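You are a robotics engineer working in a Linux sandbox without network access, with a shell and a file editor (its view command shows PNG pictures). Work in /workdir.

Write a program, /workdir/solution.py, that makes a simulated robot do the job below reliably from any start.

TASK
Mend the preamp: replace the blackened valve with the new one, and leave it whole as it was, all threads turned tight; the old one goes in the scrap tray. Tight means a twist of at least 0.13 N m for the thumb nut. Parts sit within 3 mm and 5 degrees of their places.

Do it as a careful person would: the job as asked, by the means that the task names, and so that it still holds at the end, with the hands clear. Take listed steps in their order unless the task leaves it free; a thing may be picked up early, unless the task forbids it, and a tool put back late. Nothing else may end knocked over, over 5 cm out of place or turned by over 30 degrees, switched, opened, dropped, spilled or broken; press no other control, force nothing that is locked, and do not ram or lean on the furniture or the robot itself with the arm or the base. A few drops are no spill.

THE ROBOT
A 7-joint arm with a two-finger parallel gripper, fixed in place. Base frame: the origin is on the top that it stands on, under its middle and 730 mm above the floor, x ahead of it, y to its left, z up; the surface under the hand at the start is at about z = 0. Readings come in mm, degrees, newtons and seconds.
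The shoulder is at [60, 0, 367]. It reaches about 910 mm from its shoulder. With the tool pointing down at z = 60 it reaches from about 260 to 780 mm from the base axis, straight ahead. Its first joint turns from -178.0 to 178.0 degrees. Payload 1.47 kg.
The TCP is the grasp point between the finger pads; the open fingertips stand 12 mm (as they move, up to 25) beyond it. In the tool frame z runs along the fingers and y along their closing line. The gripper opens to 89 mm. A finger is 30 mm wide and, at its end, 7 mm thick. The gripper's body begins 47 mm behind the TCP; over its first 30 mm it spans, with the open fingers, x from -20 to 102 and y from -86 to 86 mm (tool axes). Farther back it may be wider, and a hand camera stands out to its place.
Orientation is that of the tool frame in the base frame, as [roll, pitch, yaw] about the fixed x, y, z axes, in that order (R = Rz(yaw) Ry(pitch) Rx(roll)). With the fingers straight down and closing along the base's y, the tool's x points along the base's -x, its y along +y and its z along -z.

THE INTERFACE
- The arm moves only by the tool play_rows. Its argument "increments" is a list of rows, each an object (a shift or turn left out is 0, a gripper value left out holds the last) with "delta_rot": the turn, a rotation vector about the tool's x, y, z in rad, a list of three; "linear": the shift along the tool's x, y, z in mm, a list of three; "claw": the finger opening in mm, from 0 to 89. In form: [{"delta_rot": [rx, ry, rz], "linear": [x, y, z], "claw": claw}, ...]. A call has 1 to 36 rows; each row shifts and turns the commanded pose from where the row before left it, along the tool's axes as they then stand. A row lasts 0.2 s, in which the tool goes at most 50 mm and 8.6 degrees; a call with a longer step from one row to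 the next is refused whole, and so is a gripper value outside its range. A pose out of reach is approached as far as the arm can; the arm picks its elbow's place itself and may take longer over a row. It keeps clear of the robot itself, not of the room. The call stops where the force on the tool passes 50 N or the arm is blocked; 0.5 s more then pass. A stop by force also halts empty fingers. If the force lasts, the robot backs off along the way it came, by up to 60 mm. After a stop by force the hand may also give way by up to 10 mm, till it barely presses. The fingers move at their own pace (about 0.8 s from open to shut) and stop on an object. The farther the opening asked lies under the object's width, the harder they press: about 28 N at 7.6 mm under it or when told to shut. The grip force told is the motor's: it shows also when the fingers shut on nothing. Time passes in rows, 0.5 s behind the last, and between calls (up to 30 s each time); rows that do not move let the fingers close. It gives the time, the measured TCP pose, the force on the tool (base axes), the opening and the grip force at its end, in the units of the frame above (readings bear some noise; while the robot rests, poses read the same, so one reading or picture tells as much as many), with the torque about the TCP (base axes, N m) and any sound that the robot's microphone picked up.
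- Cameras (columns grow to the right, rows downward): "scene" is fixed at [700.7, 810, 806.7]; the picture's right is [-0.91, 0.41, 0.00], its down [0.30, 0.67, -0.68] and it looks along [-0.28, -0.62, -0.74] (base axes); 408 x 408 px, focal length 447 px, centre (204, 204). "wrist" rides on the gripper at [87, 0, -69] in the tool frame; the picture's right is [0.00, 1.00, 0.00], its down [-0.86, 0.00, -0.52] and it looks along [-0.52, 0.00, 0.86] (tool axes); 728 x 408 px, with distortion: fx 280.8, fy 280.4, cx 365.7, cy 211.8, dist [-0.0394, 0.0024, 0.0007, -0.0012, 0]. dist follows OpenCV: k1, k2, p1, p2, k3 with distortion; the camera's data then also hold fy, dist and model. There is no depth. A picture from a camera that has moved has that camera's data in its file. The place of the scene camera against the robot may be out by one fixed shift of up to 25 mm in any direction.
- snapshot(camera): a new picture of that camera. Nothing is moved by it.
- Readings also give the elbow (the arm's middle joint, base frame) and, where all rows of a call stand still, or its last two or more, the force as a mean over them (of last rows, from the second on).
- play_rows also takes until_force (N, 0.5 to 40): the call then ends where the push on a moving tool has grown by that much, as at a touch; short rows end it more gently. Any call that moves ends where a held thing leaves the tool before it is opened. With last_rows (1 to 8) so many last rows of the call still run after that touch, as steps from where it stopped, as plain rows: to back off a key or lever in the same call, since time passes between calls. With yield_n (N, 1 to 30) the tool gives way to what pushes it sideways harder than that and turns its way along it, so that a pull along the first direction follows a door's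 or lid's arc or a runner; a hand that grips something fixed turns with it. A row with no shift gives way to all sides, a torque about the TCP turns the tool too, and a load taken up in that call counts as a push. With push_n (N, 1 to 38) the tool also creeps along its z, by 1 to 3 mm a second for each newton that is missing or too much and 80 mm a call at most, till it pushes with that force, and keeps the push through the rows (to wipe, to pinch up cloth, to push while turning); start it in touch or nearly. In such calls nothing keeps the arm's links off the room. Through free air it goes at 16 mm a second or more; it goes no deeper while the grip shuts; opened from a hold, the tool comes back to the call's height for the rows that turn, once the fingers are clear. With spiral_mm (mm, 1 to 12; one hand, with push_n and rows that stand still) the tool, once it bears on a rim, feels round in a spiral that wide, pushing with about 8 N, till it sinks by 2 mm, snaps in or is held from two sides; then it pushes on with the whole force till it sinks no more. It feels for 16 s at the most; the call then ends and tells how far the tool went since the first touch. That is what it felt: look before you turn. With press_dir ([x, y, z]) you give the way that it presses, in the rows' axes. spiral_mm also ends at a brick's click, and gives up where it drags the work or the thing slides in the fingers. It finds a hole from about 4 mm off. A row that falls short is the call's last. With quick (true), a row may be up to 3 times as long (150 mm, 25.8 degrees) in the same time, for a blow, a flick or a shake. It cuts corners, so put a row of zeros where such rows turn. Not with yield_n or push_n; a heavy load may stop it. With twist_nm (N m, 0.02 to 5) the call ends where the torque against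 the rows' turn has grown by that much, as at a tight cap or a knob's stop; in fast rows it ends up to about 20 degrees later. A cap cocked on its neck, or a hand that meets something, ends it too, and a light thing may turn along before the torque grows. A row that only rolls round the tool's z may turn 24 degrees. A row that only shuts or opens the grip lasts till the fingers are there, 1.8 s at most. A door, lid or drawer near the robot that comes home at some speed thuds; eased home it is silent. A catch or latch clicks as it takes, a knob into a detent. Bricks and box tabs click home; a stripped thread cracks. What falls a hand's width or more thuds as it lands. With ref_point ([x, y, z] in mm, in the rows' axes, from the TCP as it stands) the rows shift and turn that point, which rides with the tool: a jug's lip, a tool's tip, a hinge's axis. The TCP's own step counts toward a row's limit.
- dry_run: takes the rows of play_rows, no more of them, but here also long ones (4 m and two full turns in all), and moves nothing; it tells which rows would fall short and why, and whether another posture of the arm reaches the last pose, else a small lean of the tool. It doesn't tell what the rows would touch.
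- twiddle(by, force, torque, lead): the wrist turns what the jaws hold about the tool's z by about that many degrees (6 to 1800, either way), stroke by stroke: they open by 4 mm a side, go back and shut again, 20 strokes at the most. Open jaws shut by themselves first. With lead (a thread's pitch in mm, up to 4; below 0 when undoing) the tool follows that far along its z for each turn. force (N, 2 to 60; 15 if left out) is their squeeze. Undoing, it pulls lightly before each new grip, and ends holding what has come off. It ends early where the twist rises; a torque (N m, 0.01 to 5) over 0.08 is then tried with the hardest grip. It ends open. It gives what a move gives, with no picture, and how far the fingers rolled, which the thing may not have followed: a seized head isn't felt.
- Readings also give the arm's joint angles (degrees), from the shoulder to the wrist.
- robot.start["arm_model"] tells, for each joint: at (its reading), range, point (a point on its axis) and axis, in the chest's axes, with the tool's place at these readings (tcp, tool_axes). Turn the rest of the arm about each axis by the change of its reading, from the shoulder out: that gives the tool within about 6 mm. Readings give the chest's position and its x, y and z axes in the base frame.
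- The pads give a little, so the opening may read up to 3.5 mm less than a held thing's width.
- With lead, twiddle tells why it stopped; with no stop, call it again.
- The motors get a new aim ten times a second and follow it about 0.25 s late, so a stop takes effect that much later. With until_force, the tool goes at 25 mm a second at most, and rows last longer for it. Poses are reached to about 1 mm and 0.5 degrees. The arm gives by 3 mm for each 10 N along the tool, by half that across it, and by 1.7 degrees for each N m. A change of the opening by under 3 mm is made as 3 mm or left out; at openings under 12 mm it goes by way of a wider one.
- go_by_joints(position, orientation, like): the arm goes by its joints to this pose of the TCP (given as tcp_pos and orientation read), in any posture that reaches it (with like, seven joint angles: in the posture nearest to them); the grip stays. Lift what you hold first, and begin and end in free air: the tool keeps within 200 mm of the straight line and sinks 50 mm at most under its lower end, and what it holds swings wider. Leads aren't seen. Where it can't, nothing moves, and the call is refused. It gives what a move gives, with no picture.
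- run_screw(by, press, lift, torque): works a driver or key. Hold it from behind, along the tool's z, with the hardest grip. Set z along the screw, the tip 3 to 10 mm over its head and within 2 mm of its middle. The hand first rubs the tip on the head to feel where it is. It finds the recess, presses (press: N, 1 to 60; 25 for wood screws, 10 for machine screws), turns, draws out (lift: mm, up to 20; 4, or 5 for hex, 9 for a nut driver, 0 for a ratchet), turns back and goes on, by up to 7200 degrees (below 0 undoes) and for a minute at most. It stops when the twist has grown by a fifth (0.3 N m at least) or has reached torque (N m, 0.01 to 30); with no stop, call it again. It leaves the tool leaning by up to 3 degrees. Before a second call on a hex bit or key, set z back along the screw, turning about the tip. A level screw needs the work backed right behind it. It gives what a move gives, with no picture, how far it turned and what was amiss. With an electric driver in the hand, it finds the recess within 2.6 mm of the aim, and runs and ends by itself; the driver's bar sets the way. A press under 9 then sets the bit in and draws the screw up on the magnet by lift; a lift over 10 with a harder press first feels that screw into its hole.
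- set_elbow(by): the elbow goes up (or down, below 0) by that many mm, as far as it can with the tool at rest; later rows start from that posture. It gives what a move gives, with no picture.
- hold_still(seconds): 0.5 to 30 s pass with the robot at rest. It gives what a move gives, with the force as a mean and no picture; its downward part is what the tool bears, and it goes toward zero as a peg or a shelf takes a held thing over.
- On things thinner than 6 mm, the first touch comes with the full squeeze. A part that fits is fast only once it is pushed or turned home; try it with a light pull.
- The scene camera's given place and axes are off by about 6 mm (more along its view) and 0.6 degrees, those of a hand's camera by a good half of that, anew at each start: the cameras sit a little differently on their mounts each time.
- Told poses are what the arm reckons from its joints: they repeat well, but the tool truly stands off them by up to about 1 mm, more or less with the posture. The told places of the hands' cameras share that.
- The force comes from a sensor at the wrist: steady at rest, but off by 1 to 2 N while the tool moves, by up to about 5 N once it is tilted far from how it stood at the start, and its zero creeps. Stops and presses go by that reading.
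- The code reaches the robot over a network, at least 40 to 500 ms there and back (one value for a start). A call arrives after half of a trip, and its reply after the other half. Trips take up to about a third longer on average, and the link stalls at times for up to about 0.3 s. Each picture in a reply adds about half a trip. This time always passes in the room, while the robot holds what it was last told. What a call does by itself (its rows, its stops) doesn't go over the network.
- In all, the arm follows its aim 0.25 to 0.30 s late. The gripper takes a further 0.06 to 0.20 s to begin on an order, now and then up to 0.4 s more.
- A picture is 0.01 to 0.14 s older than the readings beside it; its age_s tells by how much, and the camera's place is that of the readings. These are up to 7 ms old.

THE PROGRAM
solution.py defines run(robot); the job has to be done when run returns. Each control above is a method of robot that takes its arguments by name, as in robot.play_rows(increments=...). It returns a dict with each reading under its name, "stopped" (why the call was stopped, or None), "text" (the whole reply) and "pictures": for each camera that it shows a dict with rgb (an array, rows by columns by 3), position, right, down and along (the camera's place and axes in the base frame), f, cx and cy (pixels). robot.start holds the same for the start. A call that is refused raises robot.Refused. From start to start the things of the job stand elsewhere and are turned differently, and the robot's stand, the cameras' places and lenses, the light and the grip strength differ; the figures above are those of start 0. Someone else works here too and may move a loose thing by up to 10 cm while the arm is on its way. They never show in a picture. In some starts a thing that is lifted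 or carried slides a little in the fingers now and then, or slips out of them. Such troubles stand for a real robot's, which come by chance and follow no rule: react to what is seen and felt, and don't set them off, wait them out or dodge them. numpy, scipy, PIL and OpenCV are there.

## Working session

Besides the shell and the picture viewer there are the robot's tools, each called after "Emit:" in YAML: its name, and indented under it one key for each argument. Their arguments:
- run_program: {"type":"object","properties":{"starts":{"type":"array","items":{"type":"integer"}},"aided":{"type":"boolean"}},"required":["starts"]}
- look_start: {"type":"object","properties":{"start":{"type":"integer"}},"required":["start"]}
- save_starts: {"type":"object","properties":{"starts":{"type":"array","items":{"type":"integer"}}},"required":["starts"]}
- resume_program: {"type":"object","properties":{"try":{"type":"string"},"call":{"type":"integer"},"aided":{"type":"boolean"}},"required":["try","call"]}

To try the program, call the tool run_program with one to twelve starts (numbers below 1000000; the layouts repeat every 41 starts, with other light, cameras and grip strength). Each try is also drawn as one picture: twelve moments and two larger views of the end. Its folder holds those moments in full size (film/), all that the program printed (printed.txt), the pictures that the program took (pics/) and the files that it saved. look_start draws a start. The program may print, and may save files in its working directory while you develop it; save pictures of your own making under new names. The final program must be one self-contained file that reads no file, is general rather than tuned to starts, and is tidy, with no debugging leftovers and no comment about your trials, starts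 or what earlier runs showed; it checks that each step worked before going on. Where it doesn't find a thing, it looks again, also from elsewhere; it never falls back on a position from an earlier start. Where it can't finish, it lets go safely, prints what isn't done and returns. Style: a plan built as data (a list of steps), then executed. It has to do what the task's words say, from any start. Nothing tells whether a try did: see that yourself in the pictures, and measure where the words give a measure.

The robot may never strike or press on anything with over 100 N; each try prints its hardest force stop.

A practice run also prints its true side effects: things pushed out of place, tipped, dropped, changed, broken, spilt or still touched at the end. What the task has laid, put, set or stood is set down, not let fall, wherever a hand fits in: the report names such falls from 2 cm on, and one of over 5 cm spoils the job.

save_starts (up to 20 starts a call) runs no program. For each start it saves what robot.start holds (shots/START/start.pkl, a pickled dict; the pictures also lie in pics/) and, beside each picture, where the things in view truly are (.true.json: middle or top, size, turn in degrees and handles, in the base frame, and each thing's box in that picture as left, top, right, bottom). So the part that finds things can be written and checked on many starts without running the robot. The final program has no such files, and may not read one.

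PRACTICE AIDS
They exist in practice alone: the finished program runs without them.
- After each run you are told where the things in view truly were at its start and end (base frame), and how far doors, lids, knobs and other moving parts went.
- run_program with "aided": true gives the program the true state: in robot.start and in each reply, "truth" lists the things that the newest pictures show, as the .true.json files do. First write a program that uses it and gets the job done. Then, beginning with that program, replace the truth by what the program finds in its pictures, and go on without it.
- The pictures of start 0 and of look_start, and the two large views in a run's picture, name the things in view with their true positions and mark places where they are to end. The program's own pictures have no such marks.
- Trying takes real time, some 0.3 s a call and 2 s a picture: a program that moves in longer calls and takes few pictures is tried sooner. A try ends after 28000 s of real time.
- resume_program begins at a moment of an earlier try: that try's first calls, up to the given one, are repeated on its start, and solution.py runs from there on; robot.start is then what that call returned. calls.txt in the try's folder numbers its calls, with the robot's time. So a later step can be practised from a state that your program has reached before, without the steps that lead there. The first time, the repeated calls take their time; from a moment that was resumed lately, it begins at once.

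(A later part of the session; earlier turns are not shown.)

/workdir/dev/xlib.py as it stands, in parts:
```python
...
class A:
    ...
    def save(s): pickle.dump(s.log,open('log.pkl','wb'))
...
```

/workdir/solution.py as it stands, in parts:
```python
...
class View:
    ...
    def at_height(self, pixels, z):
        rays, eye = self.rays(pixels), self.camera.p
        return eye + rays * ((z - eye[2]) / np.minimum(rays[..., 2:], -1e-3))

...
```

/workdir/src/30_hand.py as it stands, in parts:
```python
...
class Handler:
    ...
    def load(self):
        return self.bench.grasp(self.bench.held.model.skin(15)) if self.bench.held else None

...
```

Emit:
run_program:
  starts: [536,537,538,539,540]

```text
start 536: the program ran to its end; ended at 842 s after 508 calls; force stops 0; side effects: none; picture: runs/072_start536/film.png
truly, at the start (base frame, mm): valve preamp middle [521.0, 310.0, 58.0], turned -123.0 degrees; valve guard middle [506.0, 320.0, 100.0], turned -123.0 degrees; valve middle [523.0, 345.0, 61.0], turned -123.0 degrees; valve middle [662.0, 189.0, 15.0], turned 52.0 degrees; thumb nut middle [551.0, 389.0, 112.0], turned -123.0 degrees; thumb nut middle [461.0, 252.0, 112.0], turned -123.0 degrees; blackened valve middle [490.0, 295.0, 61.0], turned -123.0 degrees; scrap tray top [566.0, 36.0, 4.0], turned -135.0 degrees
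truly, at the end (base frame, mm): valve preamp middle [520.0, 311.0, 58.0], turned -123.0 degrees; valve guard middle [506.0, 321.0, 100.0], turned -123.0 degrees; valve middle [522.0, 345.0, 61.0], turned -123.0 degrees; valve middle [489.0, 295.0, 61.0], turned -123.0 degrees; thumb nut middle [550.0, 389.0, 112.0], turned -126.0 degrees; thumb nut middle [461.0, 252.0, 112.0], turned -164.0 degrees; blackened valve middle [560.0, 38.0, 19.0], turned 37.0 degrees; scrap tray top [566.0, 36.0, 4.0], turned -135.0 degrees; valve block middle [786.0, 296.0, 10.0], turned -135.0 degrees; scrap tray middle [566.0, 36.0, 13.0], turned -135.0 degrees
The preamp is mended.

start 537: the program ran to its end; ended at 875 s after 483 calls; force stops 0; side effects: none; picture: runs/072_start537/film.png
truly, at the start (base frame, mm): valve preamp middle [637.0, 146.0, 58.0], turned -136.0 degrees; valve guard middle [625.0, 159.0, 100.0], turned -136.0 degrees; valve middle [646.0, 180.0, 61.0], turned -136.0 degrees; valve middle [785.0, 377.0, 15.0], turned 101.0 degrees; thumb nut middle [684.0, 216.0, 112.0], turned -136.0 degrees; thumb nut middle [566.0, 103.0, 112.0], turned -136.0 degrees; blackened valve middle [603.0, 139.0, 61.0], turned -136.0 degrees; scrap tray top [430.0, 122.0, 4.0], turned 41.0 degrees; noise module middle [424.0, -38.0, 26.0], turned -138.0 degrees; scrap tray middle [430.0, 122.0, 13.0], turned 41.0 degrees; preamp leaflet middle [734.0, -7.0, 133.0], turned -134.0 degrees; modular synth case middle [245.0, -104.0, 22.0], turned -135.0 degrees; modular synth leaflet middle [406.0, -349.0, 133.0], turned -135.0 degrees
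truly, at the end (base frame, mm): valve preamp middle [637.0, 146.0, 58.0], turned -136.0 degrees; valve guard middle [624.0, 159.0, 100.0], turned -137.0 degrees; valve middle [646.0, 180.0, 61.0], turned -136.0 degrees; valve middle [603.0, 139.0, 61.0], turned -136.0 degrees; thumb nut middle [684.0, 216.0, 112.0], turned -67.0 degrees; thumb nut middle [565.0, 103.0, 112.0], turned -84.0 degrees; blackened valve middle [444.0, 110.0, 19.0], turned -142.0 degrees; scrap tray top [430.0, 122.0, 4.0], turned 41.0 degrees; preamp leaflet middle [734.0, -7.0, 133.0], turned -134.0 degrees; valve block middle [715.0, 296.0, 10.0], turned -135.0 degrees; scrap tray middle [430.0, 122.0, 13.0], turned 41.0 degrees; noise module middle [424.0, -38.0, 26.0], turned -138.0 degrees
The preamp is mended.

start 538: the program ran to its end; ended at 966 s after 525 calls; force stops 0; side effects: none; picture: runs/072_start538/film.png
truly, at the start (base frame, mm): valve preamp middle [612.0, 388.0, 58.0], turned -111.0 degrees; valve guard middle [595.0, 395.0, 100.0], turned -111.0 degrees; valve middle [605.0, 423.0, 61.0], turned -111.0 degrees; valve middle [750.0, 200.0, 15.0], turned -69.0 degrees; thumb nut middle [623.0, 471.0, 112.0], turned -111.0 degrees; thumb nut middle [566.0, 318.0, 112.0], turned -111.0 degrees; blackened valve middle [584.0, 367.0, 61.0], turned -111.0 degrees; scrap tray top [632.0, 142.0, 4.0], turned 33.0 degrees; noise module middle [530.0, -3.0, 26.0], turned -138.0 degrees; modular synth case middle [351.0, -68.0, 22.0], turned -135.0 degrees; scrap tray middle [632.0, 142.0, 13.0], turned 33.0 degrees; modular synth leaflet middle [512.0, -314.0, 133.0], turned -135.0 degrees; preamp leaflet middle [838.0, 72.0, 133.0],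 turned -133.0 degrees
truly, at the end (base frame, mm): valve preamp middle [605.0, 386.0, 58.0], turned -111.0 degrees; valve guard middle [589.0, 392.0, 100.0], turned -111.0 degrees; valve middle [599.0, 420.0, 61.0], turned -111.0 degrees; valve middle [578.0, 364.0, 61.0], turned -111.0 degrees; thumb nut middle [618.0, 469.0, 112.0], turned -106.0 degrees; thumb nut middle [559.0, 316.0, 112.0], turned -17.0 degrees; blackened valve middle [633.0, 140.0, 19.0], turned 17.0 degrees; scrap tray top [632.0, 142.0, 4.0], turned 33.0 degrees; valve block middle [822.0, 331.0, 10.0], turned -135.0 degrees; scrap tray middle [632.0, 142.0, 13.0], turned 33.0 degrees
The preamp is mended.

start 539: the program ran to its end; ended at 856 s after 509 calls; force stops 0; side effects: none; picture: runs/072_start539/film.png
truly, at the start (base frame, mm): valve preamp middle [178.0, 598.0, 58.0], turned -96.0 degrees; valve guard middle [160.0, 600.0, 100.0], turned -96.0 degrees; valve middle [163.0, 630.0, 61.0], turned -96.0 degrees; valve middle [294.0, 655.0, 15.0], turned -91.0 degrees; thumb nut middle [169.0, 682.0, 112.0], turned -96.0 degrees; thumb nut middle [151.0, 519.0, 112.0], turned -96.0 degrees; blackened valve middle [157.0, 570.0, 61.0], turned -96.0 degrees; scrap tray top [220.0, 339.0, 4.0], turned 131.0 degrees; scrap tray middle [220.0, 339.0, 13.0], turned 131.0 degrees; preamp leaflet middle [548.0, 435.0, 133.0], turned -80.0 degrees; noise module middle [377.0, 123.0, 26.0], turned -93.0 degrees; valve block middle [347.0, 565.0, 10.0], turned -90.0 degrees
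truly, at the end (base frame, mm): valve preamp middle [178.0, 598.0, 58.0], turned -96.0 degrees; valve guard middle [160.0, 601.0, 100.0], turned -96.0 degrees; valve middle [163.0, 630.0, 61.0], turned -96.0 degrees; valve middle [157.0, 571.0, 61.0], turned -96.0 degrees; thumb nut middle [169.0, 682.0, 112.0], turned -73.0 degrees; thumb nut middle [151.0, 519.0, 112.0], turned -172.0 degrees; blackened valve middle [207.0, 336.0, 19.0], turned 46.0 degrees; scrap tray top [220.0, 339.0, 4.0], turned 131.0 degrees; valve block middle [347.0, 565.0, 10.0], turned -90.0 degrees; scrap tray middle [220.0, 339.0, 13.0], turned 131.0 degrees
The preamp is mended.

start 540: the program ran to its end; ended at 914 s after 501 calls; force stops 0; side effects: none; picture: runs/072_start540/film.png
truly, at the start (base frame, mm): valve preamp middle [364.0, 92.0, 58.0], turned -115.0 degrees; valve guard middle [348.0, 99.0, 100.0], turned -115.0 degrees; valve middle [361.0, 127.0, 61.0], turned -115.0 degrees; valve middle [508.0, 270.0, 15.0], turned 103.0 degrees; thumb nut middle [383.0, 174.0, 112.0], turned -115.0 degrees; thumb nut middle [314.0, 25.0, 112.0], turned -115.0 degrees; blackened valve middle [335.0, 72.0, 61.0], turned -115.0 degrees; scrap tray top [495.0, -35.0, 4.0], turned -135.0 degrees; scrap tray middle [495.0, -35.0, 13.0], turned -135.0 degrees; noise module middle [424.0, -109.0, 26.0], turned -138.0 degrees; preamp leaflet middle [720.0, -82.0, 133.0], turned -135.0 degrees; valve block middle [716.0, 225.0, 10.0], turned -135.0 degrees; modular synth case middle [245.0, -175.0, 22.0], turned -135.0 degrees
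truly, at the end (base frame, mm): valve preamp middle [364.0, 92.0, 58.0], turned -115.0 degrees; valve guard middle [348.0, 100.0, 100.0], turned -115.0 degrees; valve middle [361.0, 127.0, 61.0], turned -115.0 degrees; valve middle [335.0, 73.0, 62.0], turned -115.0 degrees; thumb nut middle [383.0, 174.0, 112.0], turned -26.0 degrees; thumb nut middle [313.0, 25.0, 112.0], turned 42.0 degrees; blackened valve middle [488.0, -41.0, 19.0], turned 53.0 degrees; scrap tray top [495.0, -35.0, 4.0], turned -135.0 degrees; scrap tray middle [495.0, -35.0, 13.0], turned -135.0 degrees; noise module middle [424.0, -109.0, 26.0], turned -138.0 degrees; modular synth case middle [245.0, -175.0, 22.0], turned -135.0 degrees
The preamp is mended.
```

```bash
cd /workdir && python3 - <<'E'
from PIL import Image, ImageDraw
import glob,os
def pics(r): return sorted(int(os.path.basename(f).split('_')[0]) for f in glob.glob(f'runs/{r}/pics/*_wrist.png'))
a=pics('071_start528'); print(a)
L=[('069_start507',379),('069_start507',403),('071_start530',456),('071_start530',480),('071_start528',a[2]),('071_start528',a[-2])]
import json
W,H=485,272; im=Image.new('RGB',(W*2,H*3))
for i,(r,n) in enumerate(L):
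    p=Image.open(f'runs/{r}/pics/{n:03d}_wrist.png').convert('RGB').point(lambda v:int(255*(v/255)**0.65)).resize((W,H)); ImageDraw.Draw(p).text((4,4),f'{r} {n}',fill=(255,255,0)); im.paste(p,(i%2*W,i//2*H))
    j=json.load(open(f'runs/{r}/pics/{n:03d}_wrist.json')); print(r,n,[round(x) for x in j['position']])
im.save('pics/mA.png')
for f in glob.glob('shots/36/pics/*.true.json'):
    for t in json.load(open(f)):
        if isinstance(t,dict) and 'block' in t.get('name',''): print(f,t)
E
grep -h "^$" -c /dev/null; ls runs | grep -E "start(36|77|118|159|241|405)$"
```

```text
[0, 5, 8, 12, 15, 20, 25, 29, 34, 40, 103, 115, 173, 185, 196, 208, 214, 225, 239, 242, 246, 257, 269, 277, 283, 294, 299, 305, 310, 317, 323, 327, 332, 369, 373, 378, 385, 390, 396, 401, 408, 413, 418, 434, 438, 443, 479, 490, 494, 508, 518, 522, 528, 539, 594, 599, 610, 614, 619, 629, 684, 688, 691]
069_start507 379 [508, 585, 143]
069_start507 403 [440, 558, 143]
071_start530 456 [404, 380, 142]
071_start530 480 [501, 221, 142]
071_start528 8 [624, 279, 485]
071_start528 688 [644, 148, 296]
0
041_start36
047_start118
053_start159
059_start241
060_start241
061_start241
062_start241
064_start405
066_start405
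```

View /workdir/pics/mA.png

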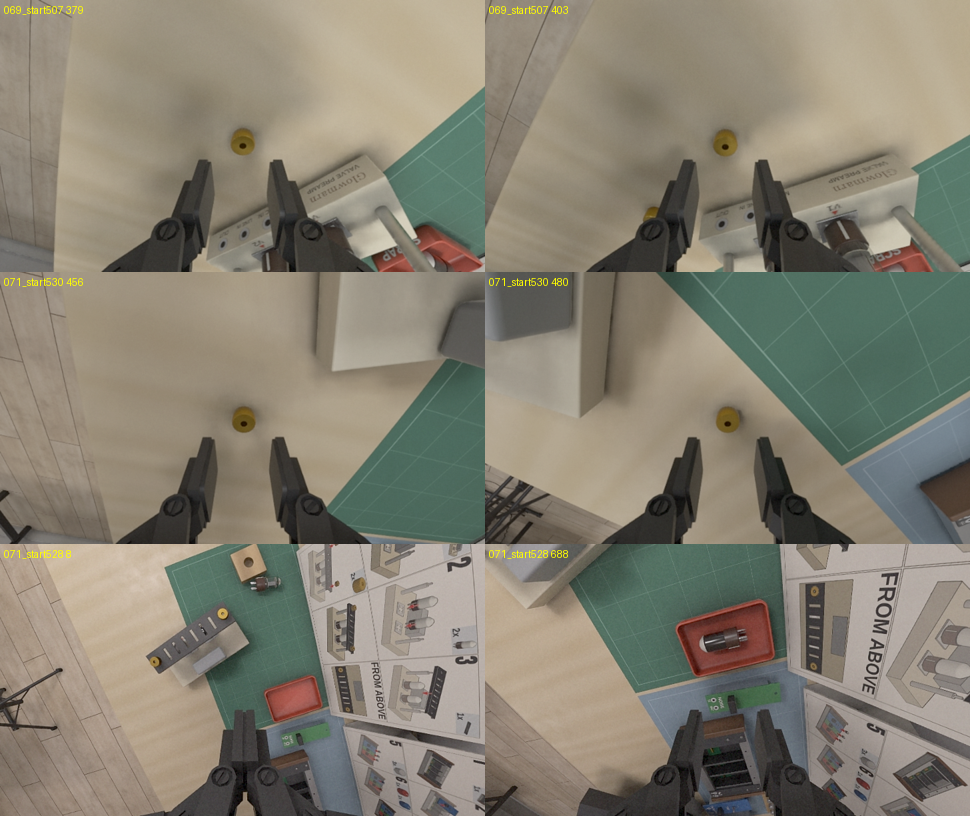

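```bash
cd /workdir && cat > dev/q45.py <<'E'
import sys; sys.path.insert(0,'dev')
from util import *
v=load('runs/071_start528/pics/008_wrist.png',np.zeros(6))
print('block at the start of 528', v.at_height(np.array([(249,562-544)])*728/485,20.0)[0])
E
OMP_NUM_THREADS=1 python3 dev/q45.py; for d in runs/069_* runs/07[012]_*; do cmp -s $d/solution.py solution.py || echo differs $d; done; echo "mended: $(grep -l 'The preamp is mended' runs/069_*/printed.txt runs/07[012]_*/printed.txt | wc -l)"; echo "with slips: $(grep -l slipped runs/069_*/printed.txt runs/07[012]_*/printed.txt | sed 's/.*start//;s/\/.*//' | tr '\n' ' ')"; cat src/*.py | cmp - solution.py && echo plain; grep -n "^\s*#\|  # " solution.py | grep -iv -- "-----" | cut -c1-130
```

```text
block at the start of 528 [804.6 354.8  20. ]
mended: 40
with slips: 500 503 518 520 522 531 533 535 
plain
464:                # Each view's own pose is a little off, which limits what it can tell.
488:# The preamp's frame lies on the bench midway between its studs, with y toward its back.
492:THREAD = 2180.0  # how far a nut turns from tight till it is free
559:# Hues (see View.hues) against those of the bench's wood: their middle and their spread.
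659:# A thing's looks are patches: their materials, their weight (below 0: anything else) and their points.
667:    turns: int = 36  # at how many turns its looks are tried
668:    yaws: tuple = (0, 6, -6)  # by how much it may be turned from what they tell
669:    repeats: tuple = ()  # shifts along it after which its edges look nearly the same
670:    model: Model = None  # its edges, if they aren't its usual ones
766:        # Leaflets lean back from one side of the mat, and the bench's working room lies across from them.
767:        # The floor looks like the bench's wood, so elsewhere the bench counts only as far as things stand on it.
828:WIDE, NARROW = 16.0, 9.0  # how much wider than a part the jaws open, as a rule and in a tight place
997:            sunk = part is self.guard and pose.p[2] < GUARD_HEIGHT - 3.5  # That is the plate of one on its back.
1087:    GIVE = vec(0.2, 0.2, 0.45)  # mm for each newton, with the tool upright
1214:# Rounds of views over the bench: bearing from the mat's, radius, lean and height.
1245:    # Looking
1361:    # Travelling
1430:    # Picking up
1561:    # Setting down
1627:            # Tipped by some 60 degrees from how it was gripped, it settles on its face.
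1650:NUT_GRIP, GUARD_GRIP, VALVE_GRIP = 27.5, 15.5, 54.0  # the TCP's height over each part's origin
1651:TIGHT = 0.22  # N m
1688:    # Bringing the preamp within reach
1728:    # Thumb nuts
1845:    # Taking parts out of the preamp and seating them in it
1896:                if depth < 3.4 or abs(depth - other_side) < 1:  # It can't have gone in from both sides.
1926:            if threaded and arm.force[2] < idle - 4.5:  # It has caught its thread after all.
1945:    # The guard
1983:    # The valves
2102:    # Ending and recovering
```

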